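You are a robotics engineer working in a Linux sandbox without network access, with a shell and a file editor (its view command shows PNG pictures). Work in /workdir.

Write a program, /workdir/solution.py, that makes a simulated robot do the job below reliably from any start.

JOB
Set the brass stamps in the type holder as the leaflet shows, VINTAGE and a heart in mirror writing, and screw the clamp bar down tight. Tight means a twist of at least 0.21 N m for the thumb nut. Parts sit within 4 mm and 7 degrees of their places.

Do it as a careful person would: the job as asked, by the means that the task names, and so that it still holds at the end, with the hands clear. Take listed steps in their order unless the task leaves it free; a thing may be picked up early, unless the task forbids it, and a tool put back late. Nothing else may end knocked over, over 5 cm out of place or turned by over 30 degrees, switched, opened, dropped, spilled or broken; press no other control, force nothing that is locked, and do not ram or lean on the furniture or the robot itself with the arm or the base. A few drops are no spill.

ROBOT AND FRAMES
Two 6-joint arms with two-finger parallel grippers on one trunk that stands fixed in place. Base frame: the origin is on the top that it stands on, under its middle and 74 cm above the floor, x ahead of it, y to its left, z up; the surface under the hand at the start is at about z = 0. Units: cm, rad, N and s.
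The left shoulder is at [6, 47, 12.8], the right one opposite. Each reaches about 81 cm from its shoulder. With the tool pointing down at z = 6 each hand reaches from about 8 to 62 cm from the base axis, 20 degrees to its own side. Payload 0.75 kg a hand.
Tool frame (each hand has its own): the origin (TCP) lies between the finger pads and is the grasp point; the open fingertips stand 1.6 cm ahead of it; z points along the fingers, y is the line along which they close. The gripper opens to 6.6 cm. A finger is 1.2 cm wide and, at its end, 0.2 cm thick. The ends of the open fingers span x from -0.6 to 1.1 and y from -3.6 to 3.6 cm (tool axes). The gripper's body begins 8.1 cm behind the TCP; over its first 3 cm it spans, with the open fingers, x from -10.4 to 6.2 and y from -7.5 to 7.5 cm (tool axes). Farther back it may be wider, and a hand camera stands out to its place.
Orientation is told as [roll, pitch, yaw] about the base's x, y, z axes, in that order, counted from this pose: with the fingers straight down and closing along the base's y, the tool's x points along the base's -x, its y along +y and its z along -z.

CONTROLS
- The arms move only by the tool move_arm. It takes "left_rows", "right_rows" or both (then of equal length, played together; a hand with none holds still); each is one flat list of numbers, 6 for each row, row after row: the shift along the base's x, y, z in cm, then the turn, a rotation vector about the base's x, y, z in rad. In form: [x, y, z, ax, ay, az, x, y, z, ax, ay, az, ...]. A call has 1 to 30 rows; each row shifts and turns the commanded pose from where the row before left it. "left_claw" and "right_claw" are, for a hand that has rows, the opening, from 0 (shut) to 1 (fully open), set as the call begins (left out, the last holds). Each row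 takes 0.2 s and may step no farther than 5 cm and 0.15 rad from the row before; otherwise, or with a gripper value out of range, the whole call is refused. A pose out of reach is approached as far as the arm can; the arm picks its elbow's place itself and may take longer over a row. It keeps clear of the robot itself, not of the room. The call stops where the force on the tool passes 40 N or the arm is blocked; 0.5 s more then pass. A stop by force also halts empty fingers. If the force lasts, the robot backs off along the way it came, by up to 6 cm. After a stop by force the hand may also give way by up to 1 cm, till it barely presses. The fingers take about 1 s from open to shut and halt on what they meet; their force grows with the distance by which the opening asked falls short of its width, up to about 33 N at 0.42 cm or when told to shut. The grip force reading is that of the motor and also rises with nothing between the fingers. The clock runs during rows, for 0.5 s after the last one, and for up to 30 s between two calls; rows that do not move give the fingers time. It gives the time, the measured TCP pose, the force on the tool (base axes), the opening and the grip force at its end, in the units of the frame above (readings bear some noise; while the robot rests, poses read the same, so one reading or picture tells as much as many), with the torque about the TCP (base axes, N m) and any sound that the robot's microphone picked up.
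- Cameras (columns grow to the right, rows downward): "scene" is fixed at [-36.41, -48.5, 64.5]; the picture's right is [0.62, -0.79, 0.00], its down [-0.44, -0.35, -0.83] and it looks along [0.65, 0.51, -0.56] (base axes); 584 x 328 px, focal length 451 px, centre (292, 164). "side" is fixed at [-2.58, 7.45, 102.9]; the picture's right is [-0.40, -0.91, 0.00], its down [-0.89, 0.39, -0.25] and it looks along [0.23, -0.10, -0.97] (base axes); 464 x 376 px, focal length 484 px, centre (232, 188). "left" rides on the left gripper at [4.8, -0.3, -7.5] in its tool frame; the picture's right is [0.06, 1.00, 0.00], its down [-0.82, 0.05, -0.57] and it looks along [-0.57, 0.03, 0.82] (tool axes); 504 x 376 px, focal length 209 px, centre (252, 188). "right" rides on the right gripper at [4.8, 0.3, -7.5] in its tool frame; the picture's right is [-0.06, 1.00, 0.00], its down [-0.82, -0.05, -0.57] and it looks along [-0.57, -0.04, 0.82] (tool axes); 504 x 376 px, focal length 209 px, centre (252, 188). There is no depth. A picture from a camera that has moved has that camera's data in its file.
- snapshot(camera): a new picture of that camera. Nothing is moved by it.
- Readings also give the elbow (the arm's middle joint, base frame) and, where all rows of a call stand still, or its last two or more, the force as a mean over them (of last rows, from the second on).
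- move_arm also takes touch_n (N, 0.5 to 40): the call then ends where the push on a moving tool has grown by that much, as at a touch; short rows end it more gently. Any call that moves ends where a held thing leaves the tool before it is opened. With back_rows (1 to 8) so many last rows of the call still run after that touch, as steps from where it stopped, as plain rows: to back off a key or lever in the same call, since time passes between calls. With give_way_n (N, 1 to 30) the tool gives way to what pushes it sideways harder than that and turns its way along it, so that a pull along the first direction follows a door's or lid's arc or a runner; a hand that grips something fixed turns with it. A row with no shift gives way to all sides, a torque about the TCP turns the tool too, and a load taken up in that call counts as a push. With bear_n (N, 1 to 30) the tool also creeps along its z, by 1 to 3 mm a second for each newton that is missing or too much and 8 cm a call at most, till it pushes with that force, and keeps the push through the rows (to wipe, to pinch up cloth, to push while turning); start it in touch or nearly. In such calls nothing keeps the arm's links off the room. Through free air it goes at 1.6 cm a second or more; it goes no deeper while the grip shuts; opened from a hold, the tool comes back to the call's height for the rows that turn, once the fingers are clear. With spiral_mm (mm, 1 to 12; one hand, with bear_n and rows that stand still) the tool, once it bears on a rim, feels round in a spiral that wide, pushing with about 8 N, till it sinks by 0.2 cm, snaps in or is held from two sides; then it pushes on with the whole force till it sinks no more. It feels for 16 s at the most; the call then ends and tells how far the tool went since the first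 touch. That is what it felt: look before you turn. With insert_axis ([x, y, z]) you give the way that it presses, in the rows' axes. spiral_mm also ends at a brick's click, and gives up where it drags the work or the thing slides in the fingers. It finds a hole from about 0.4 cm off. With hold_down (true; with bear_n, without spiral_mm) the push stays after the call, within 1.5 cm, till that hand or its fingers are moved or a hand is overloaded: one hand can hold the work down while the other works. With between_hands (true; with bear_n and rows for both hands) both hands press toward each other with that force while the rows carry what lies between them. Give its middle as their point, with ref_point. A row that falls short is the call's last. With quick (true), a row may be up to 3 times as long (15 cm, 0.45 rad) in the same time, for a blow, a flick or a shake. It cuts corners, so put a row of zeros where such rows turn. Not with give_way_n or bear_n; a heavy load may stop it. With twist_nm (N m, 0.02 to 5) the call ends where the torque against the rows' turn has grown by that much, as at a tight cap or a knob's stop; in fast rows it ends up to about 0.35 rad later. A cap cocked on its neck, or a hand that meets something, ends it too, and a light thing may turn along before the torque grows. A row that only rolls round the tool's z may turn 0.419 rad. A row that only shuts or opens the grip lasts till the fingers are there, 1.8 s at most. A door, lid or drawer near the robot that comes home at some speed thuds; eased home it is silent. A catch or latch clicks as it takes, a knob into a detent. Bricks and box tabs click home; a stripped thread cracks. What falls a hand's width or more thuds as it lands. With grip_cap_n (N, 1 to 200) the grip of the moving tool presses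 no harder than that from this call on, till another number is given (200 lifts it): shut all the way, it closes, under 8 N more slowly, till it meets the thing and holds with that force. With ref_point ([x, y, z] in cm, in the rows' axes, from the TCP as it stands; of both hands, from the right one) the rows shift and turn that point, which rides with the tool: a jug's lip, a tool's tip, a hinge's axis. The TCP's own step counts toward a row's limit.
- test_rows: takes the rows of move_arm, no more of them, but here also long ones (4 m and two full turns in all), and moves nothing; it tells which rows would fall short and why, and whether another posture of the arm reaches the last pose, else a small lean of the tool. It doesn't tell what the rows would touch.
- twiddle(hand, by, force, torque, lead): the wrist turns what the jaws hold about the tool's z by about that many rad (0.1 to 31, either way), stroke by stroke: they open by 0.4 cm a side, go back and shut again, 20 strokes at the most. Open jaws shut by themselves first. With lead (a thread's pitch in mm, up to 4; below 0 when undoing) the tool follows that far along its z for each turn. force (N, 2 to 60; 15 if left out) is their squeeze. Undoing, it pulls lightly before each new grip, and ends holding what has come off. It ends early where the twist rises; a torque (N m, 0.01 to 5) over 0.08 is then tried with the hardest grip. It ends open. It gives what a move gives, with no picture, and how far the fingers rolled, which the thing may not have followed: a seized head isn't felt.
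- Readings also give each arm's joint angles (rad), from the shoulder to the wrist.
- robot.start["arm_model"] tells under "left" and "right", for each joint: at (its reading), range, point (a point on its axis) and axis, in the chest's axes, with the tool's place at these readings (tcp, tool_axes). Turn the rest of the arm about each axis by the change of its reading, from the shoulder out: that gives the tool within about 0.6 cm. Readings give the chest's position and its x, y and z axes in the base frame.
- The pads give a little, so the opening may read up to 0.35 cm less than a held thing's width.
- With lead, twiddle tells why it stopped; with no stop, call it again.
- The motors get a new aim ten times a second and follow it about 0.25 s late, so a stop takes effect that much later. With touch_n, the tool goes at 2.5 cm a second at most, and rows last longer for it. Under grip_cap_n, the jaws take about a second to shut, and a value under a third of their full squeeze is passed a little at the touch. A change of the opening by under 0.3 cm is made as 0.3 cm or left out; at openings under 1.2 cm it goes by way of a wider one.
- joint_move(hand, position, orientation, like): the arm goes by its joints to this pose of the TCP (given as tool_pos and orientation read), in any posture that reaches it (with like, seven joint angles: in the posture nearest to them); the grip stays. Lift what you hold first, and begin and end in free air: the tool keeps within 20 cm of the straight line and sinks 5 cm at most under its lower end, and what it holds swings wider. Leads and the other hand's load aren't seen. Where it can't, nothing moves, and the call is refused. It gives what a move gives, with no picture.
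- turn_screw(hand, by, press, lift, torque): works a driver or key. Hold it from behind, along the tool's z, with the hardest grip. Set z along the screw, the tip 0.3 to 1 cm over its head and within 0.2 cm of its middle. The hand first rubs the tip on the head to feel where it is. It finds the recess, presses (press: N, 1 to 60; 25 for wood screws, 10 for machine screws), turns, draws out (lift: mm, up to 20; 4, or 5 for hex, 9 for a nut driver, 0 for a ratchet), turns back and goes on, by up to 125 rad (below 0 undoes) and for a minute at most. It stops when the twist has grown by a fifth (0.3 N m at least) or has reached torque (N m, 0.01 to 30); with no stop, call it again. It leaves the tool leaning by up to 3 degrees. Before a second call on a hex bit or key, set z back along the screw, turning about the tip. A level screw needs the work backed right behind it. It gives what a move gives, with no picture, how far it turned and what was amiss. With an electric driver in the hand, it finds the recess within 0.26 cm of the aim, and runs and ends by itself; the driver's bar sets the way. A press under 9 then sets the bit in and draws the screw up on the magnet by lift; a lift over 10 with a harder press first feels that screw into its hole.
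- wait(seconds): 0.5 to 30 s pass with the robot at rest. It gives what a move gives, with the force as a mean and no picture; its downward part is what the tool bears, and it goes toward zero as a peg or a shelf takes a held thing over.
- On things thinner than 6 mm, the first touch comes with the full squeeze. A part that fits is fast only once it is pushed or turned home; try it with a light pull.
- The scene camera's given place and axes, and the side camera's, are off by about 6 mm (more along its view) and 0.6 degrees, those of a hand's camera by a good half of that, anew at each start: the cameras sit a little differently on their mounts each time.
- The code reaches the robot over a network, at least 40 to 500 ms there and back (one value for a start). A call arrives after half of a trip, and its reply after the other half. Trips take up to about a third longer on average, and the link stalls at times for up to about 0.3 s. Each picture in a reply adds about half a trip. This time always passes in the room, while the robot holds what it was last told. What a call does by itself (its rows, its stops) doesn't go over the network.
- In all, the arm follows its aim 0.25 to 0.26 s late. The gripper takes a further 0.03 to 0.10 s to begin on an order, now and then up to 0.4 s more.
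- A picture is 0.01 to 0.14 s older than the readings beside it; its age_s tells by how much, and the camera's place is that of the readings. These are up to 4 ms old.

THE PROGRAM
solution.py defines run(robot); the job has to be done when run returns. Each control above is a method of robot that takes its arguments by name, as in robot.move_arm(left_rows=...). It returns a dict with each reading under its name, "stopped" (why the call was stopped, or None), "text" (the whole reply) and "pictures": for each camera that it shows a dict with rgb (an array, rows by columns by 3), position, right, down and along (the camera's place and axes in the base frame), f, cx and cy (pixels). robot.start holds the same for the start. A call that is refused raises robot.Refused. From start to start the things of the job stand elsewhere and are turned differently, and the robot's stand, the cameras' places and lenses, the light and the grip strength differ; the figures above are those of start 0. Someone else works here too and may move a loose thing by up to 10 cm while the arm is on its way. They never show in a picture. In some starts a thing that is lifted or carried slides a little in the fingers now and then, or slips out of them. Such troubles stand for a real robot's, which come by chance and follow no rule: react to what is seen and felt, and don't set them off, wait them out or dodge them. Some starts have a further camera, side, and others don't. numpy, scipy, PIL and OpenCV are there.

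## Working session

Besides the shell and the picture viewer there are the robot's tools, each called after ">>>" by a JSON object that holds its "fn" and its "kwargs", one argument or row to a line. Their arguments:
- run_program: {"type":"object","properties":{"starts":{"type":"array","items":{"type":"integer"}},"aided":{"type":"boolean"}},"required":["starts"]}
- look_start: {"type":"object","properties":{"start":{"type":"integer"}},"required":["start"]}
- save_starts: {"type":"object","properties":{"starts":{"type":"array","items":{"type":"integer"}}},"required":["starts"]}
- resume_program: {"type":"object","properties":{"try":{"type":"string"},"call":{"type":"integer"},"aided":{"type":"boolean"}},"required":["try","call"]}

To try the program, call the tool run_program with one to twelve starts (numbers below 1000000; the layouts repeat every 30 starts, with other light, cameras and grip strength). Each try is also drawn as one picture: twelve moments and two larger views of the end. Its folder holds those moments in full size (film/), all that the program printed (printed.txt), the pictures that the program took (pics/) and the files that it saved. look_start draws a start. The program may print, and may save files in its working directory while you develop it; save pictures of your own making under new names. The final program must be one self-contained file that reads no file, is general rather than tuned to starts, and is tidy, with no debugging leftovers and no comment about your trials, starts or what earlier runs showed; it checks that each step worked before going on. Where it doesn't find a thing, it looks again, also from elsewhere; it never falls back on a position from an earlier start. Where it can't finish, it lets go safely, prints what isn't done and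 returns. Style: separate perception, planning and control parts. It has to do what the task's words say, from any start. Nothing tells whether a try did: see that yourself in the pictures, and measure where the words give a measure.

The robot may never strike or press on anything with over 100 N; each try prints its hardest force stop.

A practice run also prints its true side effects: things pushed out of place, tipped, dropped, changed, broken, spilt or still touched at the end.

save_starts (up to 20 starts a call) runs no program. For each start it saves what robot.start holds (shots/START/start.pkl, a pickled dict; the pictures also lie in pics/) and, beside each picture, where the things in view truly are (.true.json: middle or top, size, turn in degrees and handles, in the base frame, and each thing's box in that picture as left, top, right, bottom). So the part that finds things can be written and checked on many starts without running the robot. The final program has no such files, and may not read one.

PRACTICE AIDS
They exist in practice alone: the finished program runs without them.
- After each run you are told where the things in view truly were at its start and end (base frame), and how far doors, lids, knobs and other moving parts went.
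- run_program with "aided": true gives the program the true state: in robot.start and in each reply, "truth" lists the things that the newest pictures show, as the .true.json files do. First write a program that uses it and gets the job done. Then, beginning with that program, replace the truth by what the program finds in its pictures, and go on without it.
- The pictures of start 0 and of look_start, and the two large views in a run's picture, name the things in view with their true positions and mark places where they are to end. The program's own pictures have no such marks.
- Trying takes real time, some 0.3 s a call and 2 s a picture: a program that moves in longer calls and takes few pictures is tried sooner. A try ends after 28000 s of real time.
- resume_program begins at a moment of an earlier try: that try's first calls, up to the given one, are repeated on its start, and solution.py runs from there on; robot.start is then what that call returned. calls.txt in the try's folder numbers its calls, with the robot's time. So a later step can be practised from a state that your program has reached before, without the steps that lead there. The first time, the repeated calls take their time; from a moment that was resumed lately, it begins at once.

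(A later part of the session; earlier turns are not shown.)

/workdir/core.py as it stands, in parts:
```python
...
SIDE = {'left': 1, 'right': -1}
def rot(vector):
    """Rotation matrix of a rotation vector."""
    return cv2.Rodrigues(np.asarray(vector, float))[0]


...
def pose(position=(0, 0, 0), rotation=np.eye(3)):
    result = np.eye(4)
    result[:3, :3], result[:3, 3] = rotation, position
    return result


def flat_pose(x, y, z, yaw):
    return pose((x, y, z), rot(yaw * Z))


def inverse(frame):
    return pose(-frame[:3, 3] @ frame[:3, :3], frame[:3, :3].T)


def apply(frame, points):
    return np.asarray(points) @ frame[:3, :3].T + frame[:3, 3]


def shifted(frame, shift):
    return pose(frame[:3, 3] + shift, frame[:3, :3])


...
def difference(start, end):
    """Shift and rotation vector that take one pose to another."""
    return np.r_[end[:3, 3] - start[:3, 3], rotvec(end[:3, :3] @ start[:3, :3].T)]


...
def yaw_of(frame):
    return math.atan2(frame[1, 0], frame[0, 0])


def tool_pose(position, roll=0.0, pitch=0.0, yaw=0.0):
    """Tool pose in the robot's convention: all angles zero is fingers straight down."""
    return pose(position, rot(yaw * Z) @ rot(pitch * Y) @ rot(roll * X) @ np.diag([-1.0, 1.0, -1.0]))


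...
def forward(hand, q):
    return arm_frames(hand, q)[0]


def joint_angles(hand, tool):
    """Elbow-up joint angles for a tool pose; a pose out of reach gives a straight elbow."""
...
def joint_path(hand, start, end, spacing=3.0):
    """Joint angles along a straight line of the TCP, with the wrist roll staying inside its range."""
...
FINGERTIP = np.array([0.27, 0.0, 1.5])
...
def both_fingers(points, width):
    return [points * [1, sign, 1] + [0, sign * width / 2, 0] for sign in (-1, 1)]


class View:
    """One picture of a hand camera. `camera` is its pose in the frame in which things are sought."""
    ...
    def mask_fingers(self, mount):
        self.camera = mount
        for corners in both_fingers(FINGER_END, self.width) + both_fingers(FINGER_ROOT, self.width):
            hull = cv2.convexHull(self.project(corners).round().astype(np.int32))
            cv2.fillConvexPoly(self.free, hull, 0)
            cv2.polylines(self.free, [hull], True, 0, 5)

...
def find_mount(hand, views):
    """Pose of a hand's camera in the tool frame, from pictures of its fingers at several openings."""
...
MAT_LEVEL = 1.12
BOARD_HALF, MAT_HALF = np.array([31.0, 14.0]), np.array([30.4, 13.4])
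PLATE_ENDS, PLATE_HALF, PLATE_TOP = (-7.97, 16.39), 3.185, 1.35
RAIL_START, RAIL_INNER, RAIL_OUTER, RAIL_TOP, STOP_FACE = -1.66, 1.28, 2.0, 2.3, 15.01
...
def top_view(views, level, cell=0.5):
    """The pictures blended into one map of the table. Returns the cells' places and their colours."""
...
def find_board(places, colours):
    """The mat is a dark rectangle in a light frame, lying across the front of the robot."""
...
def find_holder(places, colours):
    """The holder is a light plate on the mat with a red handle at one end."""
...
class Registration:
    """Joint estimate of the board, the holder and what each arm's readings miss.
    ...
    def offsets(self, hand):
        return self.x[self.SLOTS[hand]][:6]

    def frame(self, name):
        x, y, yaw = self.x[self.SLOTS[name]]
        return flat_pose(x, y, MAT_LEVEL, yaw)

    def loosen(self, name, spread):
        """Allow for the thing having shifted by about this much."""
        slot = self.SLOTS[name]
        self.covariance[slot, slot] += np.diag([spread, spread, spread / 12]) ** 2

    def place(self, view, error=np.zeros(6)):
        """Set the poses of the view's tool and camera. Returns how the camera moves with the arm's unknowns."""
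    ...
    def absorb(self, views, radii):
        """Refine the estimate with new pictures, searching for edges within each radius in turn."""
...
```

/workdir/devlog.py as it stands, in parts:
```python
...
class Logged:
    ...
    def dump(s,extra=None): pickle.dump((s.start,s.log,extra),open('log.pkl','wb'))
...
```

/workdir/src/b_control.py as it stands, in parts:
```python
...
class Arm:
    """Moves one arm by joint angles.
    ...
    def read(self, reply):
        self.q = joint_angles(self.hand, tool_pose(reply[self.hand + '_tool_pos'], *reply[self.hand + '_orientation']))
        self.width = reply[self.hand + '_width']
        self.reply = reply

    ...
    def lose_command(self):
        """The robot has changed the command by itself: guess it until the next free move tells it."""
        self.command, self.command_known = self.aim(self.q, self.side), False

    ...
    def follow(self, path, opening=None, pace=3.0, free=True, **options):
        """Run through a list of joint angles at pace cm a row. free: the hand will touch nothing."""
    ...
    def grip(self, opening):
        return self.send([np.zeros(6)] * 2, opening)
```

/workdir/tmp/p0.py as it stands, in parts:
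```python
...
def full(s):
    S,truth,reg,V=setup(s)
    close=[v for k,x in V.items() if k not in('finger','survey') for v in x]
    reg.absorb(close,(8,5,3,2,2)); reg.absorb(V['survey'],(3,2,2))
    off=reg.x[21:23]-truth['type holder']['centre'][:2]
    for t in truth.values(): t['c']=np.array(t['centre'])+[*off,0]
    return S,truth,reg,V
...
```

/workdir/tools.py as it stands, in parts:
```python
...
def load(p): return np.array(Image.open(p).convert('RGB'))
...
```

View /workdir/tmp/a.png

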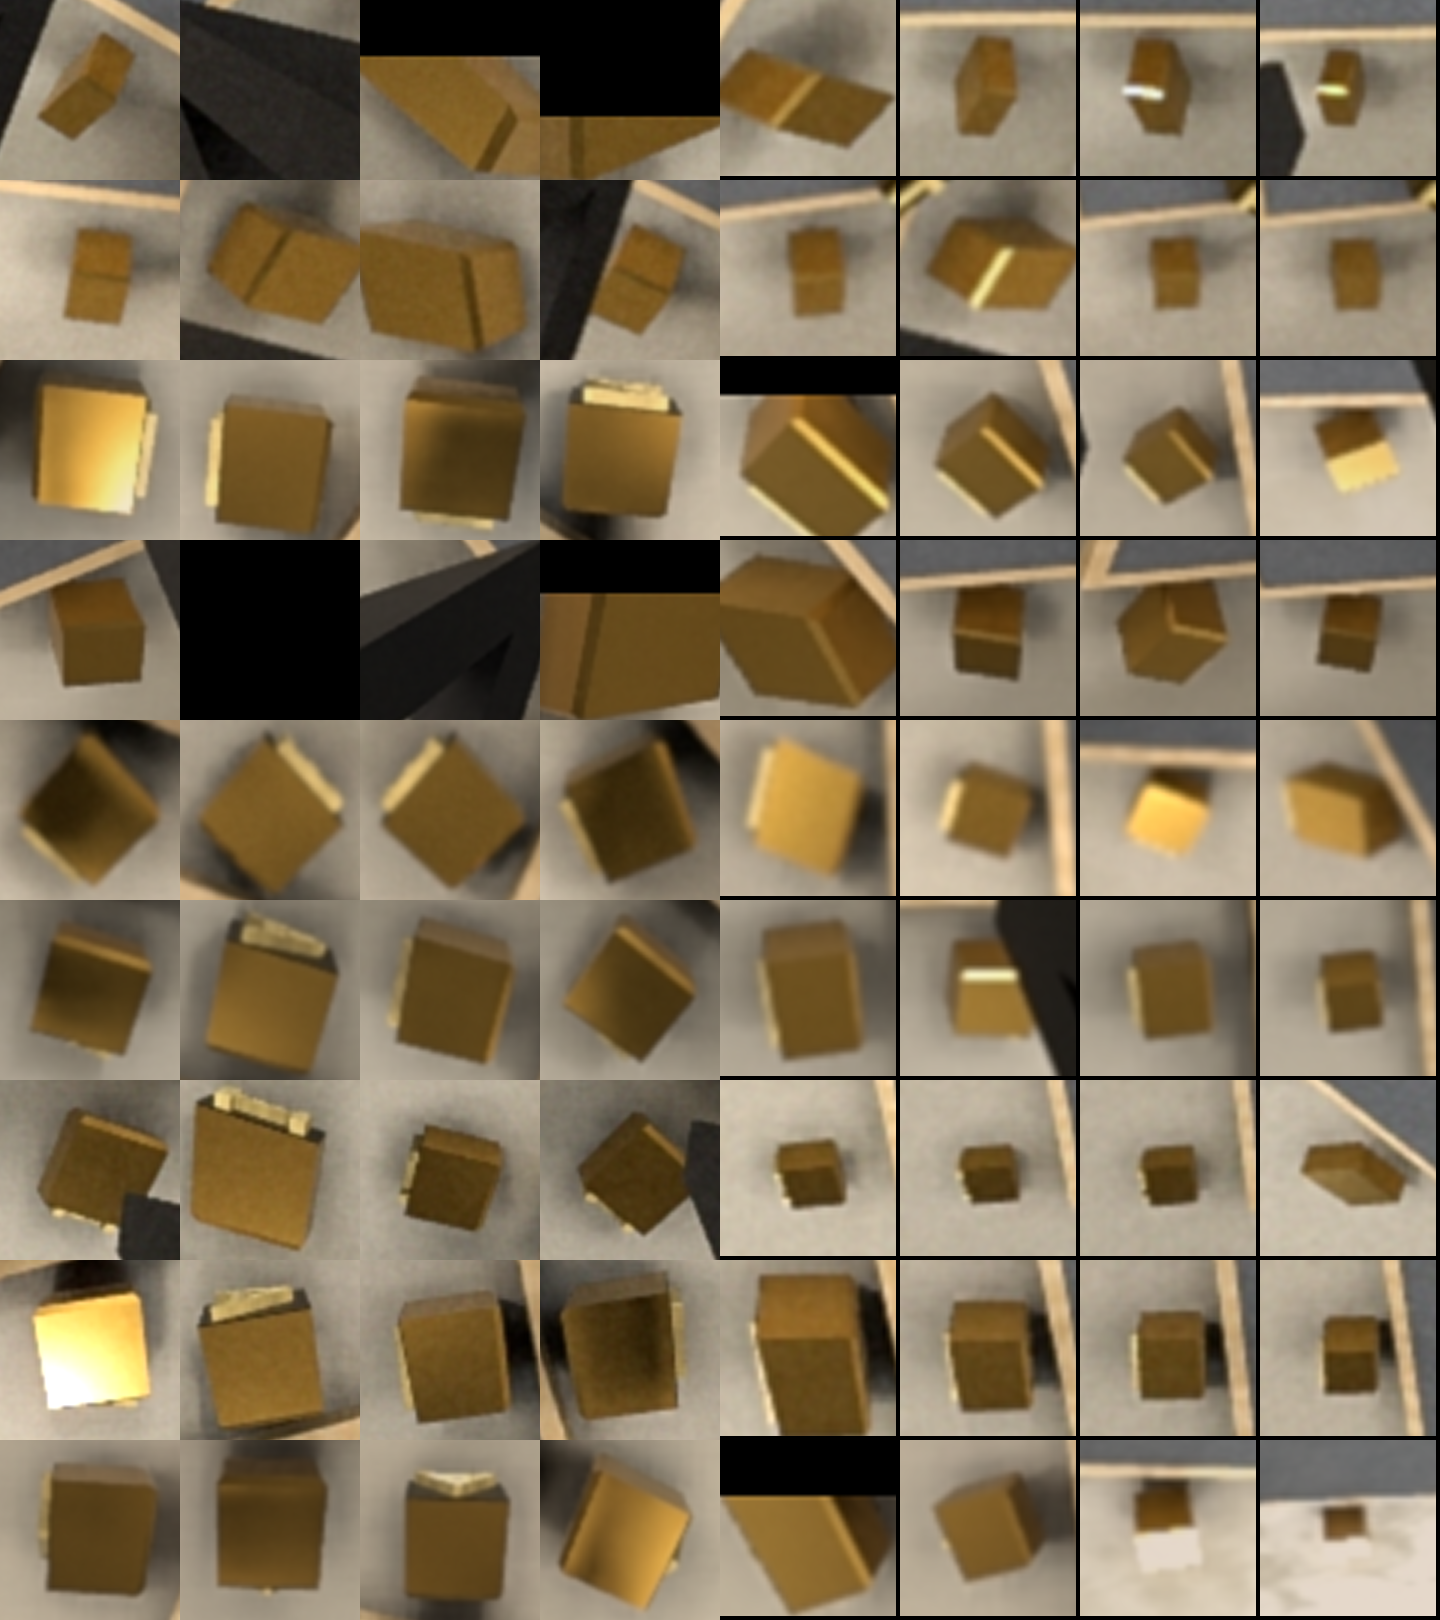

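```bash
cd /workdir && cat > src/e_plan.py <<'E'
# ----------------------------------------------------------------------------------------------
# Planning: reach, clearance and paths
# ----------------------------------------------------------------------------------------------

JOINT_LOW = np.array([-2.9, -1.7, 0.45, -2.9, 0.25, -2.85])
JOINT_HIGH = np.array([2.9, 1.15, 2.95, 2.9, 2.08, 2.85])
TRAVEL_HEIGHT = 9.5


def box_surface(low, high, spacing):
    steps = [np.linspace(a, b, math.ceil((b - a) / spacing) + 1) for a, b in zip(low, high)]
    points = np.array(list(itertools.product(*steps)))
    return points[np.any((points == low) | (points == high), axis=1)]


def finger_points():
    depths = (0, 0.4, 0.8, 1.2, 1.7, 2.3, 3.0, 3.8, 4.6, 5.6, 6.6)
    return np.array([(x, y, 1.55 - depth) for depth in depths for y in (0.08 * depth, min(0.22 + 0.43 * depth, 2.6))
                     for x in np.linspace(-0.27 - 0.37 * depth, 0.83 + 0.21 * depth, 4)])


FINGER_POINTS = finger_points()
# Spheres (x, y, z, radius) that cover the gripper's body, its camera and the wrist.
HAND_SPHERES = np.vstack([np.c_[points, np.full(len(points), 0.6)] for points in (
    box_surface((-10.0, -2.6, -13.5), (5.8, 2.6, -8.5), 1.8), box_surface((-3.1, -7.1, -11.5), (3.1, 7.1, -6.6), 1.8))]
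    + [(4.8, 0, -8.3, 1.3), (0, 0, -16, 4.5), (0, 0, -20, 4.5)])


def box_distances(points, boxes):
    """Signed distance of each point to the nearest of the boxes (pose, half sizes)."""
    frames, halves = np.array([box[0] for box in boxes]), np.array([box[1] for box in boxes])
    beyond = np.abs((points - frames[:, None, :3, 3]) @ frames[:, :3, :3]) - halves[:, None]
    return (np.linalg.norm(np.maximum(beyond, 0), axis=2) + np.minimum(beyond.max(2), 0)).min(0)


def clearance(tool, opening, boxes, load=None):
    """Least distance from the hand, and the points it carries, to the boxes."""
    fingers = np.vstack(both_fingers(FINGER_POINTS, opening) + ([] if load is None else [load]))
    body = box_distances(apply(tool, HAND_SPHERES[:, :3]), boxes) - HAND_SPHERES[:, 3]
    return min(box_distances(apply(tool, fingers), boxes).min(), body.min() - 0.4)


def reachable(hand, tool):
    q = joint_angles(hand, tool)
    return bool(np.all((q > JOINT_LOW) & (q < JOINT_HIGH)))


def backed_off(tool, distance):
    return shifted(tool, -distance * tool[:3, 2])


def hovering(tool):
    """The pose above a grasp from which the hand looks at it and travels."""
    hover = backed_off(tool, 4.0)
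    return shifted(hover, max(1.0, TRAVEL_HEIGHT - hover[2, 3]) * Z)


def route(hand, start, goal, opening, boxes, load=None):
    """A path of joint angles between two raised poses, by way of the room near the robot if need be."""
    def drawn_back(q):
        tool = forward(hand, q)
        return joint_angles(hand, tool_pose((min(tool[0, 3], 26), tool[1, 3], max(tool[2, 3], 13)),
                                            yaw=yaw_of(tool @ np.diag([-1, 1, -1, 1]))))

    best = (-np.inf, None)
    for stops in ([], [drawn_back(start)], [drawn_back(goal)], [drawn_back(start), drawn_back(goal)]):
        corners = [start] + stops + [goal]
        path = [q for a, b in zip(corners, corners[1:]) for q in joint_path(hand, a, b)]
        room = [clearance(forward(hand, q), opening, boxes, load) for q in [start] + path]
        if min(room) > min(0.8, room[0] - 0.1, room[-1] - 0.1):
            return path
        best = max(best, (min(room), path), key=lambda entry: entry[0])
    return best[1]


def grasp_pose(tip, closing, approach):
    """Tool pose with the middle of the fingertips at tip."""
    turn = np.array([np.cross(closing, approach), closing, approach]).T
    return pose(tip - turn @ FINGERTIP, turn)
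E
cat > src/x_mech.py <<'E'
SURVEY = [(16, 32, 18, 0, 0), (26, 34, 18, 0, 0), (28, 32, 18, -0.35, 0), (30, 32, 18, -0.65, 0),
          (30, 10, 18, -0.65, 0), (28, 12, 18, -0.35, 0), (25, 8, 18, 0, 0), (16, 11, 18, 0, 0),
          (24, 6, 15, 0, -1.5), (26, 20, 15, -0.3, -1.5), (24, 24, 15, 0, 1.5), (26, 8, 15, -0.2, 1.5)]
W={'V':2.0,'I':1.2,'N':1.8,'T':1.7,'A':2.2,'G':2.3,'E':1.6,'heart':2.5,'L':1.4,'H':2.6}
HALF={**{k:np.array([w/2,1.1,1.15]) for k,w in W.items()},'bar':np.array([3.55,1.1,.5]),'nut':np.array([1.5,1.5,.6])}
TN={**{k:f'letter {k.lower()} stamp' for k in W},'heart':'heart stamp','bar':'blue clamp bar','nut':'thumb nut'}
np.set_printoptions(precision=2,suppress=True,linewidth=200)
def mech(robot):
    arms={h:Arm(robot,h) for h in SIDE}; reg=Registration(); gain={}; truth={t['name']:t for t in robot.start['truth']}
    boxes=[(flat_pose(truth['type board']['centre'][0]+24.8,0,0,0)@pose(rotation=rot(.35*Y)),np.array([9.5,28,40]))]
    def true(h): return forward(h,arms[h].q+reg.offsets(h))
    def move(h,T,**kw):
        a=arms[h]; return a.follow(joint_path(h,a.q,joint_angles(h,T)-reg.offsets(h)),**kw)
    def travel(h,T,opening=None):
        a=arms[h]; o=reg.offsets(h); return a.follow([q-o for q in route(h,a.q+o,joint_angles(h,T),6.6,boxes)],opening)
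    def settle(h,T,tol,w=np.diag([1,1,.3])):
        for k in range(6):
            d=difference(true(h),T)
            if np.linalg.norm(w@d[:3])<tol and np.linalg.norm(d[3:])<0.02: break
            move(h,T)
        print('     settle',k,difference(true(h),T)[:3]*10)
    def snap(h,tag,absorb=True):
        a=arms[h]; robot.note=(tag,h,a.q.copy(),a.width); r=robot.snapshot(camera=h); robot.note=None
        truth.update({t['name']:t for t in r['truth']}); v=View(r['pictures'][h],h,a.q,a.width)
        if absorb: v.mask_fingers(reg.mounts[h]); v.rgb*=gain[h]; reg.loosen('holder',.15); reg.absorb([v],(8,5,3,2,2)); print('     look',tag,v.support,reg.x[21:24],v.error*[10,10,10,1e3,1e3,1e3])
        return v
    park=lambda h:travel(h,tool_pose((26,46*SIDE[h],20)))
    for h in SIDE: move(h,tool_pose((26,46*SIDE[h],20)))
    sv=[]
    for h,s in SIDE.items():
        a=arms[h]; move(h,tool_pose((32,46*s,10),0,0.35)); fv=[]
        for w in (6.6,3.6,1.5): a.grip(w); fv.append(snap(h,'finger',False))
        reg.mounts[h]=find_mount(h,fv); move(h,tool_pose((26,25*s,18)),opening=6.6)
        for x,y,z,pitch,yaw in SURVEY: move(h,tool_pose((x,y*s,z),0,pitch,yaw*s)); sv.append(snap(h,'survey',False))
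        move(h,tool_pose((26,20*s,18))); move(h,tool_pose((26,46*s,20)))
    for v in sv: v.mask_fingers(reg.mounts[v.hand]); reg.place(v)
    places,col=top_view(sv,MAT_LEVEL+0.5); reg.x[18:21]=find_board(places,col)
    inside=(np.abs(apply(inverse(reg.frame('board')),places)[...,:2])<MAT_HALF-2).all(2)
    for h in SIDE:
        c=top_view([v for v in sv if v.hand==h],MAT_LEVEL)[1][inside]; gain[h]=(70/np.median(c[~np.isnan(c[:,0])],0)).astype(np.float32)
    for v in sv: v.rgb*=gain[v.hand]
    reg.x[21:24]=find_holder(*top_view(sv,MAT_LEVEL+PLATE_TOP)); reg.absorb(sv,(24,24,16,16,10,10,6,6,4,3,2,2))
    tp=lambda n:flat_pose(*truth[n]['centre'],np.radians(truth[n]['yaw']))
    G=flat_pose(*reg.x[21:23],0,reg.x[23])@inverse(pose(tp('type holder')[:3,3]*[1,1,0],tp('type holder')[:3,:3]))
    print('gauge',G[:3,3],yaw_of(G))
    def part(n):
        P=G@tp(TN[n]); P[2,3]=MAT_LEVEL+HALF[n][2]; return P
    def rel(n):
        R=inverse(tp('type holder'))@tp(TN[n]); return np.r_[R[:2,3],truth[TN[n]]['centre'][2]-MAT_LEVEL,np.degrees(yaw_of(R)),truth[TN[n]]['tilt']]
    active=[None]
    def use(h):
        if active[0] not in (None,h): park(active[0])
        active[0]=h
    def pick(h,n,g,opening):
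        use(h); a=arms[h]; travel(h,hovering(part(n)@g),opening); snap(h,'pre '+n)
        T=part(n)@g; move(h,backed_off(T,2.2)); settle(h,backed_off(T,2.2),.12); move(h,T,pace=1.5); settle(h,T,.15,np.eye(3))
        snap(h,'around '+n,False); a.grip(0); print(n,h,'grip',a.width,a.reply[h+'_grasp_force']); held=inverse(true(h))@part(n)
        snap(h,'closed '+n,False); move(h,hovering(T),free=False); snap(h,'held '+n,False)
        want=inverse(g); held=pose((held[0,3],0,held[2,3]),want[:3,:3]); print('     held',held[:3,3],want[:3,3]); return held
    def release(h,opening):
        arms[h].grip(opening); move(h,hovering(true(h)))
    def fetch(n,goal,grasps,opening):
        for rnd in range(2):
            H=reg.frame('holder')
            for h in sorted(SIDE,key=lambda h:h!=active[0]):
                for g in grasps:
                    if all(reachable(h,T) and reachable(h,hovering(T)) and clearance(T,3,boxes)>0 for T in (part(n)@g,H@goal@g)): return h,pick(h,n,g,opening)
            others=np.array([part(m)[:2,3] for m in TN if m!=n]+[apply(H,(x,0,0))[:2] for x in range(-16,17,2)]); B=reg.frame('board')
            spots=[apply(B,(u,v,0)) for u in range(-28,29) for v in range(-11,12)]
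            spot=min((p for p in spots if np.linalg.norm(others-p[:2],axis=1).min()>6),key=lambda p:abs(p[1])+.3*p[0])
            P=pose(spot+HALF[n][2]*Z,(H@goal)[:3,:3]); print('relay',n,spot)
            h,g=next((h,g) for h in SIDE for g in grasps if all(reachable(h,T) and reachable(h,hovering(T)) for T in (part(n)@g,P@g)))
            held=pick(h,n,g,opening); T=P@inverse(held); travel(h,hovering(T)); move(h,backed_off(T,1)); move(h,T,free=False); release(h,opening); snap(h,'relayed '+n)
    rear=STOP_FACE
    for n in 'V I N T A G E heart'.split():
        w=W[n]; goal=pose((rear-w/2,0,PLATE_TOP+1.15)); rear-=w
        h,held=fetch(n,goal,[grasp_pose(np.array([min(0,w/2-.95),0,.1]),s*Y,-Z) for s in (1,-1)],4.0)
        at=lambda dx,dz:reg.frame('holder')@shifted(goal,(dx,0,dz))@inverse(held)
        travel(h,hovering(at(-.45,0))); snap(h,'over '+n); move(h,at(-.45,2.2)); move(h,at(-.45,1.3)); settle(h,at(-.45,1.3),.08,np.diag([.5,1,.3])@reg.frame('holder')[:3,:3].T)
        snap(h,'low '+n); loc=lambda:(inverse(reg.frame('holder')@goal)@true(h)@held)[:3,3]*10
        move(h,at(-.45,0.03),free=False); print('     down',loc(),arms[h].reply[h+'_wrist_force'])
        move(h,at(.1,0.03),free=False); print('     slid',loc(),arms[h].reply[h+'_wrist_force']); snap(h,'slid '+n)
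        release(h,3.4); snap(h,'set '+n); print(n,'set at',rel(n),'want',goal[:3,3],'holder',truth['type holder']['centre'],truth['type holder']['yaw'])
    goal=pose((-5.6+1.45,0,PLATE_TOP+.5)); h,held=fetch('bar',goal,[grasp_pose(np.array([-.5,0,-.3]),s*Y,-Z) for s in (1,-1)],4.0)
    at=lambda dz:reg.frame('holder')@shifted(goal,(0,0,dz))@inverse(held); loc=lambda:(inverse(reg.frame('holder')@goal)@true(h)@held)[:3,3]*10
    travel(h,hovering(at(0))); snap(h,'over bar'); move(h,at(3)); move(h,at(2.05)); settle(h,at(2.05),.06); snap(h,'low bar')
    move(h,at(1),free=False); print('     down',loc()); move(h,at(0),free=False); print('     down',loc()); snap(h,'down bar'); release(h,3.4); snap(h,'set bar'); print('bar',rel('bar'))
    goal=pose((-5.6,0,3.05+.6)); gs=[grasp_pose(np.array([0,0,-.35])+.27*np.cross(rot(a*Z)@Y,-Z),rot(a*Z)@Y,-Z) for a in np.arange(0,6.2,.785)]
    h,held=fetch('nut',goal,gs,4.8)
    travel(h,hovering(at(0))); snap(h,'over nut'); move(h,at(1.3)); move(h,at(.35)); settle(h,at(.35),.06); snap(h,'low nut')
    move(h,at(-.25),free=False); print('     down',loc()); snap(h,'down nut'); print('nut',rel('nut'))
    for k in range(3):
        r=robot.twiddle(hand=h,by=25,force=20,torque=0.28,lead=1.25); print(r['text']); arms[h].read(r); arms[h].lose_command(); snap(h,'twiddled'); print('nut',rel('nut'),loc(),truth['type holder'])
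        if r['stopped']: break
    release(h,5); snap(h,'end'); park(h)
def run(robot):
    import sys; sys.path.insert(0,'/workdir')
    from devlog import Logged
    robot=Logged(robot)
    try: mech(robot)
    finally: robot.dump()
E
cat src/a_base.py src/b_control.py src/c_vision.py src/e_plan.py > core.py; cat core.py src/x_mech.py > solution.py; python -c "
import solution,pickle,time,numpy as np
print(solution.HAND_SPHERES.shape)
for s in range(30):
    import json,glob
    T={}
    for f in glob.glob(f'shots/{s}/pics/*.true.json'):
        j=json.load(open(f)); 
        for t in (j if isinstance(j,list) else j.get('things',[])): T[t['name']]=t
    print(s,[(n,t['tilt']) for n,t in T.items() if t['tilt']>3],T['type holder']['centre'],T['type holder']['yaw'],T['type board']['centre'][:2])
"
```

```text
(269, 4)
0 [('blue clamp bar', 37), ('thumb nut', 29)] [21.0, 5.5, 2.6] -90.0 [24.0, 2.0]
1 [('blue clamp bar', 22), ('thumb nut', 32)] [20.1, 0.5, 2.6] -89.0 [23.1, -3.0]
2 [('thumb nut', 27)] [26.0, 0.5, 2.6] -90.0 [29.0, -3.0]
3 [] [26.2, 6.2, 2.6] -96.0 [33.0, -7.7]
4 [('letter i stamp', 90)] [17.8, 2.7, 2.6] -102.0 [29.0, 2.0]
5 [('letter n stamp', 90)] [14.9, -10.0, 2.6] 78.0 [29.0, -3.0]
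6 [('blue clamp bar', 25)] [17.3, -2.9, 2.6] -91.0 [24.0, -3.0]
7 [] [16.7, -4.5, 2.6] 66.0 [23.4, -4.0]
8 [('letter n stamp', 90), ('thumb nut', 31)] [29.9, -8.0, 2.6] 93.0 [34.0, -8.0]
9 [('blue clamp bar', 16)] [18.3, 11.5, 2.6] 94.0 [29.0, 2.0]
10 [] [21.0, 0.5, 2.6] -90.0 [24.0, -3.0]
11 [('letter a stamp', 90), ('thumb nut', 27)] [26.0, 10.5, 2.6] -90.0 [29.0, 7.0]
12 [('letter e stamp', 90)] [21.7, 9.1, 2.6] -95.0 [29.0, -3.0]
13 [('blue clamp bar', 14)] [26.0, 5.5, 2.6] -90.0 [29.0, 2.0]
14 [] [21.0, 0.5, 2.6] -90.0 [24.0, -3.0]
15 [('letter a stamp', 90)] [21.0, 5.5, 2.6] -90.0 [24.0, 2.0]
16 [] [31.0, 0.5, 2.6] -90.0 [34.0, -3.0]
17 [] [18.6, 6.3, 2.6] -88.0 [24.0, 2.0]
18 [] [25.0, 1.3, 2.6] -119.0 [31.2, 2.7]
19 [] [26.0, 0.5, 2.6] -90.0 [29.0, -3.0]
20 [('letter i stamp', 90), ('letter a stamp', 90), ('blue clamp bar', 16)] [31.0, 0.5, 2.6] -90.0 [34.0, -3.0]
21 [('thumb nut', 44)] [30.5, 6.6, 2.6] -89.0 [33.6, 3.1]
22 [] [24.3, 1.8, 2.6] -90.0 [27.2, -1.7]
23 [('letter a stamp', 90)] [20.1, -3.2, 2.6] 114.0 [29.0, -8.0]
24 [] [26.0, 5.5, 2.6] -90.0 [29.0, 2.0]
25 [] [31.0, 10.5, 2.6] -90.0 [34.0, 7.0]
26 [] [21.0, 0.5, 2.6] -90.0 [24.0, -3.0]
27 [] [17.0, -15.3, 2.6] 88.0 [29.0, 2.0]
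28 [] [21.0, 0.5, 2.6] -90.0 [24.0, -3.0]
29 [('blue clamp bar', 28), ('thumb nut', 35)] [26.0, 5.5, 2.6] -90.0 [29.0, 2.0]
```

>>> {"fn": "run_program", "kwargs": {
  "starts": [10,19],
  "aided": true
}}

```text
start 10: the program crashed; ended at 166 s after 100 calls; force stops 0; side effects: none; picture: runs/008_start10/film.png
truly, at the start (base frame, cm): type holder middle [21.0, 0.5, 2.6], turned -90.0 degrees; letter v stamp middle [28.7, 11.9, 2.3], turned -103.0 degrees; letter i stamp middle [11.2, -23.6, 2.3], turned -9.0 degrees; letter n stamp middle [16.1, -19.8, 2.3], turned 89.0 degrees; letter t stamp middle [30.2, -1.8, 2.3], turned 77.0 degrees; letter a stamp middle [13.3, -9.9, 2.3], turned 143.0 degrees; letter g stamp middle [32.0, -20.0, 2.3], turned -94.0 degrees; letter e stamp middle [13.2, 2.4, 2.3], turned 124.0 degrees; heart stamp middle [27.8, -8.9, 2.3], turned -73.0 degrees; blue clamp bar middle [13.2, 10.8, 1.6], turned 63.0 degrees; thumb nut middle [27.6, 26.6, 1.7], turned -31.0 degrees; leaflet middle [48.5, -3.0, 13.3], turned -90.0 degrees; letter h stamp middle [32.5, 9.0, 2.3], turned -90.0 degrees; letter l stamp middle [32.5, -14.5, 2.3], turned -94.0 degrees; type board middle [24.0, -3.0, 0.6], turned -90.0 degrees
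truly, at the end (base frame, cm): type holder middle [21.0, 0.5, 2.6], turned -90.0 degrees; letter v stamp middle [27.0, 4.0, 2.3], turned -90.0 degrees; letter i stamp middle [11.2, -23.6, 2.3], turned -9.0 degrees; letter n stamp middle [16.1, -19.8, 2.3], turned 89.0 degrees; letter t stamp middle [30.2, -1.8, 2.3], turned 77.0 degrees; letter a stamp middle [13.3, -9.9, 2.3], turned 143.0 degrees; letter g stamp middle [32.0, -20.0, 2.3], turned -94.0 degrees; letter e stamp middle [13.2, 2.4, 2.3], turned 124.0 degrees; heart stamp middle [27.8, -8.9, 2.3], turned -73.0 degrees; blue clamp bar middle [13.2, 10.8, 1.6], turned 63.0 degrees; thumb nut middle [27.6, 26.6, 1.7], turned -31.0 degrees; letter h stamp middle [32.5, 9.0, 2.3], turned -90.0 degrees; type board middle [24.0, -3.0, 0.6], turned -90.0 degrees; letter l stamp middle [32.5, -14.5, 2.3], turned -94.0 degrees; leaflet middle [48.5, -3.0, 13.3], turned -90.0 degrees
gauge [0.13 0.01 0.  ] -0.0013555370800537822
relay V [27.16  3.96  1.12]
     look pre V {'board': (56, 57), 'holder': (164, 169)} [21.07  0.43  4.71] [ 0.52  0.02  0.06  0.51 -1.09 -0.96]
     settle 0 [0.84 0.34 0.85]
     settle 0 [0.76 0.4  0.41]
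V left grip 0.0 24.2
     held [8.31 0.   1.55] [0.27 0.   1.6 ]
     look relayed V {'board': (45, 45), 'holder': (98, 101)} [21.09  0.4   4.71] [-0.23  0.02  0.31 -0.02  1.36 -0.36]
relay V [27.13  3.97  1.12]
     look pre V {'board': (77, 83), 'holder': (189, 201)} [21.06  0.36  4.71] [ 0.16  0.05 -0.1  -0.03 -0.64 -0.9 ]
     settle 0 [-0.3  -0.59  0.51]
     settle 0 [ 0.7  -0.54 -0.52]
V left grip 2.11 31.1
     held [0.28 0.   1.64] [0.27 0.   1.6 ]
     look relayed V {'board': (54, 56), 'holder': (118, 120)} [21.08  0.44  4.71] [-0.01 -0.14  0.04 -0.33  0.77  0.33]
Traceback (most recent call last):
  File "solution.py", line 733, in run
    try: mech(robot)
         ~~~~^^^^^^^
  File "solution.py", line 710, in mech
    h,held=fetch(n,goal,[grasp_pose(np.array([min(0,w/2-.95),0,.1]),s*Y,-Z) for s in (1,-1)],4.0)
    ^^^^^^
TypeError: cannot unpack non-iterable NoneType object

start 19: the program ran to its end; ended at 687 s after 343 calls; force stops 0; side effects: none; picture: runs/008_start19/film.png
truly, at the start (base frame, cm): type holder middle [26.0, 0.5, 2.6], turned -90.0 degrees; letter v stamp middle [37.3, 18.4, 2.3], turned -177.0 degrees; letter i stamp middle [25.0, -22.9, 2.3], turned -54.0 degrees; letter n stamp middle [17.3, 2.9, 2.3], turned -94.0 degrees; letter t stamp middle [38.8, -24.4, 2.3], turned -131.0 degrees; letter a stamp middle [23.2, -30.9, 2.3], turned 13.0 degrees; letter g stamp middle [33.4, -3.8, 2.3], turned 88.0 degrees; letter e stamp middle [32.0, -8.5, 2.3], turned 54.0 degrees; heart stamp middle [37.5, -3.0, 2.3], turned -86.0 degrees; blue clamp bar middle [37.7, 26.6, 1.6], turned 101.0 degrees; thumb nut middle [24.3, 20.8, 1.7], turned 124.0 degrees; letter h stamp middle [37.5, 9.0, 2.3],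 turned -90.0 degrees; type board middle [29.0, -3.0, 0.6], turned -90.0 degrees; leaflet middle [53.5, -3.0, 13.3], turned -90.0 degrees; letter l stamp middle [37.5, -14.5, 2.3], turned -94.0 degrees
truly, at the end (base frame, cm): type holder middle [25.8, 0.5, 2.6], turned -89.0 degrees; letter v stamp middle [26.1, -13.5, 3.7], turned -89.0 degrees; letter i stamp middle [26.0, -11.9, 3.7], turned -89.0 degrees; letter n stamp middle [26.0, -10.3, 3.7], turned -89.0 degrees; letter t stamp middle [25.9, -8.6, 3.7], turned -89.0 degrees; letter a stamp middle [25.9, -6.6, 3.7], turned -89.0 degrees; letter g stamp middle [25.9, -4.4, 3.7], turned -89.0 degrees; letter e stamp middle [25.9, -2.5, 3.7], turned -89.0 degrees; heart stamp middle [25.8, -0.5, 3.7], turned -89.0 degrees; blue clamp bar middle [25.8, 4.6, 3.0], turned -90.0 degrees; thumb nut middle [25.8, 6.0, 4.4], turned -98.0 degrees; letter l stamp middle [37.5, -14.5, 2.3], turned -94.0 degrees; leaflet middle [39.9, 84.0, 13.3], turned -90.0 degrees; letter h stamp middle [37.5, 9.0, 2.3], turned -90.0 degrees
-6.02] {'name': 'type holder', 'centre': [26.0, 0.5, 2.6], 'size': [32.8, 6.4, 3.0], 'yaw': -90.0, 'tilt': 0, 'foot_top_z': [1.1, 4.2]}
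clock: 633.8
left_tool_pos: [26.06, 5.88, 4.22]
left_orientation: [-0.014, -0.024, 2.091]
left_wrist_force: [0.2, 1.5, 0.9]
left_mean force: [0.49, 1.47, 1.85]
left_torque: [0.08, 0.03, -0.1]
left_width: 6.61
left_grasp_force: 0.0
left_joint angles: [1.122, 0.475, 0.0, 1.527, -0.014, 1.164, -3.065]
left_elbow: [14.2, 29.89, 36.72]
right_tool_pos: [25.47, -46.25, 19.99]
right_orientation: [-0.024, -0.005, 0.014]
right_wrist_force: [-0.7, -1.2, -0.6]
right_mean force: [-0.31, -0.96, 0.19]
right_torque: [0.01, 0.02, 0.02]
right_width: 3.42
right_grasp_force: 0.1
right_joint angles: [0.063, -0.548, 0.0, 2.171, -0.026, 1.515, 0.051]
right_elbow: [-4.49, -47.72, 41.5]
chest position: [0.01, 0.01, 12.79]
chest axes: [[1.0, 0.0, 0.0], [0.0, 1.0, 0.0], [0.0, 0.0, 1.0]]
fingers rolled: 3.421
strokes: 4
     look twiddled {'board': (35, 35), 'holder': (40, 54)} [26.45  0.59  4.71] [ 0.27  0.1  -0.23 -0.53 -0.56 -0.81]
nut [-5.5   0.1   3.28  5.    0.  ] [  5.85  -0.82 -16.18] {'name': 'type holder', 'centre': [26.0, 0.5, 2.6], 'size': [32.8, 6.4, 3.0], 'yaw': -90.0, 'tilt': 0, 'foot_top_z': [1.1, 4.2]}
clock: 672.7
left_tool_pos: [25.85, 5.85, 4.25]
left_orientation: [-0.019, -0.052, 2.086]
left_wrist_force: [-0.6, 2.2, 2.1]
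left_mean force: [-0.6, 1.26, 1.59]
left_torque: [0.03, 0.19, -0.22]
left_width: 3.08
left_grasp_force: 17.8
left_joint angles: [1.127, 0.49, 0.0, 1.503, -0.017, 1.203, -3.065]
left_elbow: [14.31, 29.48, 36.5]
right_tool_pos: [25.47, -46.25, 19.99]
right_orientation: [-0.026, -0.005, 0.014]
right_wrist_force: [-0.6, -0.7, -0.7]
right_mean force: [-0.31, -0.51, 0.05]
right_torque: [0.01, 0.01, 0.05]
right_width: 3.42
right_grasp_force: 0.0
right_joint angles: [0.063, -0.548, 0.0, 2.171, -0.026, 1.515, 0.051]
right_elbow: [-4.49, -47.72, 41.5]
chest position: [0.01, 0.01, 12.79]
chest axes: [[1.0, 0.0, 0.0], [0.0, 1.0, 0.0], [0.0, 0.0, 1.0]]
fingers rolled: 0.0
strokes: 0
stopped: the grip shut on nothing
     look twiddled {'board': (25, 25), 'holder': (36, 48)} [26.26  0.58  4.73] [ 0.33 -0.01 -0.18 -1.46 -0.   -0.92]
nut [-5.5   0.1   3.28 10.    0.  ] [  5.77  -0.39 -15.96] {'name': 'type holder', 'centre': [25.8, 0.5, 2.6], 'size': [32.8, 6.4, 3.0], 'yaw': -89.0, 'tilt': 0, 'foot_top_z': [1.1, 4.2]}
     look end {'board': (31, 31), 'holder': (41, 55)} [26.24  0.6   4.73] [ 0.36 -0.03 -0.34 -2.08 -0.94 -1.63]
```

```bash
cd /workdir && grep -v -E '^(left_|right_|chest|clock)' runs/008_start19/printed.txt | cut -c1-190 | sed 's/look //; s/{.board.: //; s/.holder.: //' | head -150
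```

```text
gauge [0.41 0.13 0.  ] -0.0003059406244976477
relay V [19.42 -2.89  1.12]
     pre V (50, 52), (0, 0)} [26.38  0.61  4.71] [ 0.88 -0.29  0.   -0.97 -0.88  0.59]
     settle 1 [0.92 0.21 0.69]
     settle 0 [ 1.02 -0.75  0.05]
V left grip 2.11 32.7
     held [0.38 0.   1.41] [0.27 0.   1.6 ]
     relayed V (49, 51), (94, 96)} [26.38  0.58  4.71] [-0.08  0.01 -0.33 -0.2   0.9  -1.99]
     pre V (46, 50), (91, 94)} [26.41  0.63  4.71] [ 0.66  0.1  -0.8   3.08 -0.98 -0.38]
     settle 2 [-0.82 -0.32 -1.15]
     settle 0 [ 0.09 -0.98 -0.9 ]
V right grip 2.11 33.6
     held [0.26 0.   1.55] [0.27 0.   1.6 ]
     over V (31, 34), (74, 84)} [26.36  0.69  4.71] [ 0.51 -0.1   0.09 -0.34 -1.8  -0.32]
     settle 0 [ 0.26 -0.2   0.25]
     low V (23, 29), (62, 71)} [26.35  0.68  4.72] [ 0.6  -0.1  -0.51 -1.46 -1.07 -0.72]
     down [-3.23 -0.33  0.01] [-0.4, 0.7, 1.2]
     slid [ 0.48 -0.61 -0.76] [2.2, 4.2, -1.6]
     slid V (21, 25), (56, 61)} [26.33  0.84  4.72] [ 0.81 -0.21 -0.12  0.14 -1.89 -0.41]
     set V (36, 39), (84, 92)} [26.35  0.82  4.72] [ 0.19  0.07  0.15  0.23 -1.12 -0.08]
V set at [13.9   0.    2.58  0.    0.  ] want [14.01  0.    2.5 ] holder [26.0, 0.5, 2.6] -90.0
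     pre I (35, 35), (17, 26)} [26.32  0.84  4.71] [ 0.47 -0.11  0.01 -0.34 -1.34 -0.12]
     settle 0 [-0.95  0.17  0.7 ]
     settle 1 [ 0.26 -0.84  0.  ]
I right grip 2.09 32.4
     held [-0.06  0.    1.63] [-0.08  0.    1.6 ]
     over I (34, 36), (78, 93)} [26.37  0.74  4.71] [ 0.23  0.19 -0.07  0.41 -1.4   0.94]
     settle 1 [ 0.05 -0.13 -0.1 ]
     low I (26, 29), (68, 73)} [26.35  0.85  4.72] [ 0.38 -0.15 -0.14 -0.26 -0.87 -0.18]
     down [-5.06 -0.31  0.95] [0.2, 0.8, 1.0]
     slid [-0.2  -0.    1.28] [1.8, 4.1, -1.7]
     slid I (22, 26), (61, 68)} [26.34  0.89  4.72] [ 0.38 -0.13 -0.23 -0.87 -0.54 -0.55]
     set I (38, 41), (95, 104)} [26.36  0.82  4.72] [ 0.15  0.11 -0.04  0.3  -0.87  0.06]
I set at [12.1   0.    2.58  0.    0.  ] want [12.41  0.    2.5 ] holder [26.0, 0.5, 2.6] -90.0
     pre N (47, 47), (78, 79)} [26.42  0.75  4.71] [-0.34 -0.23 -0.58 -4.33  0.53  1.09]
     settle 0 [-0.92  0.05 -0.77]
     settle 1 [0.56 0.66 1.15]
N right grip 2.11 33.0
     held [0.27 0.   1.51] [0.32 0.   1.6 ]
     over N (41, 41), (135, 160)} [26.39  0.76  4.71] [ 0.3   0.04 -0.22 -1.22 -2.24 -0.18]
     settle 0 [-0.12 -0.11  0.75]
     low N (31, 32), (124, 150)} [26.35  0.81  4.72] [ 0.29  0.01 -0.31 -0.34 -1.69 -0.54]
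     down [-4.84 -0.24  0.78] [0.4, 1.1, 0.7]
     slid [ 0.51 -0.45  0.01] [0.8, 5.0, -2.0]
     slid N (27, 31), (116, 147)} [26.33  0.78  4.72] [ 0.35  0.19 -0.34 -0.66 -1.75 -0.19]
     set N (43, 47), (189, 200)} [26.35  0.71  4.71] [-0.04  0.27  0.3   0.55 -0.46  0.36]
N set at [10.7   0.    2.58  0.    0.  ] want [10.91  0.    2.5 ] holder [26.0, 0.5, 2.6] -90.0
relay T [18.43  0.11  1.12]
     pre T (22, 24), (39, 45)} [26.36  0.62  4.72] [ 0.89  0.53  0.55  1.74 -1.25  0.12]
     settle 5 [-0.64 -0.99 -0.66]
     settle 0 [ 0.14 -0.53 -1.38]
T right grip 2.11 32.6
     held [0.24 0.   1.51] [0.37 0.   1.6 ]
     relayed T (49, 49), (85, 87)} [26.4   0.69  4.71] [-0.23 -0.24 -0.25 -2.24  0.11  0.95]
     pre T (50, 50), (91, 92)} [26.4   0.78  4.71] [-0.34 -0.26 -0.38 -2.9   0.65  0.86]
     settle 2 [-0.49 -0.1  -0.88]
     settle 1 [0.23 0.9  0.27]
T right grip 2.11 32.7
     held [0.29 0.   1.58] [0.37 0.   1.6 ]
     over T (42, 42), (118, 137)} [26.37  0.72  4.71] [-0.04  0.17  0.07 -0.57 -1.32 -0.42]
     settle 2 [-0.49 -0.93 -0.73]
     low T (32, 33), (101, 120)} [26.34  0.83  4.71] [ 0.13 -0.11 -0.17 -0.23 -0.84 -0.33]
     down [-5.83 -1.01  0.65] [1.3, 1.1, 0.3]
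     slid [-0.61 -0.71  1.19] [2.3, 4.2, -1.4]
     slid T (27, 31), (97, 126)} [26.32  0.88  4.72] [ 0.3   0.02 -0.6  -0.72 -0.72  0.21]
     set T (46, 48), (169, 185)} [26.36  0.77  4.71] [-0.08  0.28  0.44  0.33 -1.18 -0.13]
T set at [8.9  0.   2.58 0.   0.  ] want [9.16 0.   2.5 ] holder [26.0, 0.5, 2.6] -90.0
     pre A (44, 45), (24, 28)} [26.31  0.73  4.72] [ 0.54 -0.34 -0.05 -0.2  -0.62 -2.06]
     settle 0 [0.56 0.73 1.6 ]
     settle 0 [ 0.12 -0.66 -1.22]
A right grip 2.11 33.1
     held [0.19 0.   1.63] [0.27 0.   1.6 ]
     over A (38, 38), (103, 117)} [26.35  0.71  4.71] [ 0.05 -0.06  0.24 -1.13 -0.78 -0.07]
     settle 0 [ 0.16 -1.21  0.92]
     low A (30, 31), (89, 104)} [26.32  0.71  4.71] [ 0.29  0.   -0.12  0.2  -0.85 -0.62]
     down [-4.84 -0.7   0.16] [-0.2, 0.1, 0.7]
     slid [-1.11 -0.3   0.58] [2.6, 5.8, -0.1]
     slid A (26, 27), (81, 93)} [26.32  0.71  4.71] [ 0.28 -0.1   0.08 -1.62 -0.61 -0.24]
     set A (45, 46), (125, 150)} [26.37  0.71  4.71] [-0.19 -0.01  0.13  0.57 -0.25  0.38]
A set at [7.1  0.   2.58 0.   0.  ] want [7.21 0.   2.5 ] holder [26.0, 0.5, 2.6] -90.0
     pre G (50, 51), (81, 88)} [26.38  0.69  4.71] [ 0.14  0.14  0.46  3.11  0.16 -1.34]
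     settle 0 [0.66 0.39 3.08]
     settle 0 [-0.08 -0.79 -1.06]
G right grip 2.11 32.9
     held [0.34 0.   1.62] [0.27 0.   1.6 ]
     over G (39, 39), (109, 131)} [26.37  0.69  4.71] [-0.23  0.01  0.12  0.15  0.29  0.04]
     settle 0 [0.24 0.09 0.1 ]
     low G (30, 33), (95, 121)} [26.35  0.6   4.71] [ 0.2   0.11 -0.34  0.4  -0.58 -0.47]
     down [-5.19 -0.62  1.26] [0.4, 0.6, 4.1]
     slid [-2.42 -0.58  1.44] [3.1, 7.0, -1.2]
     slid G (27, 29), (90, 109)} [26.33  0.64  4.71] [ 0.21 -0.08 -0.03 -0.65 -0.18 -0.41]
     set G (45, 46), (147, 170)} [26.37  0.68  4.71] [-0.1  -0.12  0.05 -0.5   0.11  0.14]
G set at [4.9  0.   2.58 0.   0.  ] want [4.96 0.   2.5 ] holder [26.0, 0.5, 2.6] -90.0
     pre E (36, 36), (92, 114)} [26.38  0.71  4.71] [ 0.63 -0.04  0.5   1.08 -1.67 -0.99]
     settle 3 [ 0.19 -0.12 -2.03]
     settle 0 [ 0.89  0.93 -0.25]
E right grip 2.11 32.7
     held [-0.05  0.    1.52] [0.12 0.   1.6 ]
     over E (39, 39), (118, 139)} [26.37  0.67  4.71] [-0.12 -0.    0.06  0.8  -0.    0.56]
     settle 1 [-0.41 -0.61  0.91]
     low E (32, 33), (104, 128)} [26.35  0.68  4.71] [-0.    0.04 -0.27  2.05 -0.05  0.06]
     down [-5.13 -0.54  1.34] [0.9, 0.5, 5.7]
     slid [-0.93  0.02  1.19] [1.7, 6.9, 0.3]
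     slid E (28, 30), (100, 123)} [26.35  0.73  4.71] [ 0.25 -0.1  -0.07 -0.01 -0.77 -0.22]
     set E (48, 49), (150, 177)} [26.38  0.68  4.71] [-0.18 -0.05  0.45 -0.5   0.27 -0.09]
E set at [2.9  0.   2.58 1.   0.  ] want [3.01 0.   2.5 ] holder [26.0, 0.5, 2.6] -90.0
     pre heart (48, 50), (70, 94)} [26.4   0.59  4.71] [0.27 0.22 0.35 1.56 1.43 0.73]
     settle 1 [ 0.72  0.81 -0.44]
     settle 0 [ 0.53  0.03 -0.19]
heart right grip 2.12 33.1
     held [0.35 0.   1.17] [0.27 0.   1.6 ]
     over heart (39, 39), (101, 143)} [26.36  0.63  4.71] [-0.14 -0.09  0.17  0.43 -0.17 -0.04]
     settle 0 [-0.28 -0.23 -0.56]
     low heart (29, 32), (104, 130)} [26.34  0.67  4.71] [ 0.17 -0.13 -0.18 -0.06 -0.17 -0.07]
     down [-5.16 -0.31  1.65] [-0.2, 1.3, 6.8]
     slid [-0.72 -0.13  1.93] [2.9, 8.6, -1.9]
     slid heart (29, 30), (97, 128)} [26.35  0.69  4.71] [ 0.2  -0.13 -0.18 -0.78 -0.46 -0.02]
     set heart (50, 51), (145, 182)} [26.37  0.66  4.71] [-0.1   0.01  0.13  0.86 -0.    0.25]
heart set at [0.9  0.   2.58 0.   0.  ] want [0.96 0.   2.5 ] holder [26.0, 0.5, 2.6] -90.0
     pre bar (30, 32), (0, 0)} [26.37  0.65  4.71] [ 0.64  0.06 -0.04  0.06 -2.   -0.55]
     settle 1 [-0.04  0.08  0.49]
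     settle 0 [ 0.46  0.02 -0.43]
bar left grip 2.14 32.9
     held [-0.23  0.    1.2 ] [-0.23  0.    1.2 ]
     over bar (38, 38), (115, 171)} [26.38  0.61  4.71] [-0.03 -0.09 -0.45 -0.79  0.5   0.01]
     settle 5 [-0.15  0.25 -0.34]
     low bar (34, 35), (130, 169)} [26.37  0.63  4.71] [ 0.24 -0.09 -0.7   0.26  0.06 -0.06]
     down [0.74 0.1  9.55]
     down [ 0.16 -0.06  0.43]
     down bar (28, 29), (127, 166)} [26.38  0.63  4.71] [ 0.07 -0.14 -0.67  0.14  0.57  0.03]
     set bar (52, 52), (162, 200)} [26.39  0.59  4.71] [ 0.03 -0.02  0.    0.45 -0.5   0.14]
bar [-4.    0.    1.88  0.    0.  ]
     pre nut (25, 25), (18, 19)} [26.39  0.58  4.72] [ 0.3  -0.11 -0.33 -0.3  -1.56 -0.25]
     settle 0 [ 0.25 -0.15 -1.24]
     settle 0 [ 0.28 -0.81 -0.  ]
nut left grip 2.83 33.0
     held [0.15 0.   1.  ] [0.   0.   1.15]
     over nut (46, 46), (35, 51)} [26.42  0.66  4.71] [-0.26 -0.1   0.07 -0.42  0.36  1.65]
     settle 5 [-0.3   0.48  0.35]
     low nut (28, 29), (29, 38)} [26.38  0.71  4.71] [ 0.08 -0.07 -0.4   0.03  0.01  0.11]
     down [ 1.34 -0.27 -1.02]
     down nut (27, 28), (33, 39)} [26.41  0.73  4.71] [-0.02 -0.04 -0.32  0.07 -0.09  0.09]
nut [-5.5   0.    3.58  0.    0.  ]
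fingers rolled: 9.39
strokes: 8
     twiddled (25, 25), (58, 79)} [26.43  0.62  4.71] [ 0.05  0.13 -0.28 -1.34 -0.67 -0.62]
nut [  -5.5     0.      3.38 -172.      0.  ] [ 0.9   1.67 -6.02] {'name': 'type holder', 'centre': [26.0, 0.5, 2.6], 'size': [32.8, 6.4, 3.0], 'yaw': -90.0, 'tilt': 0, 'foot_top_z': [1.1, 4
fingers rolled: 3.421
strokes: 4
     twiddled (35, 35), (40, 54)} [26.45  0.59  4.71] [ 0.27  0.1  -0.23 -0.53 -0.56 -0.81]
```

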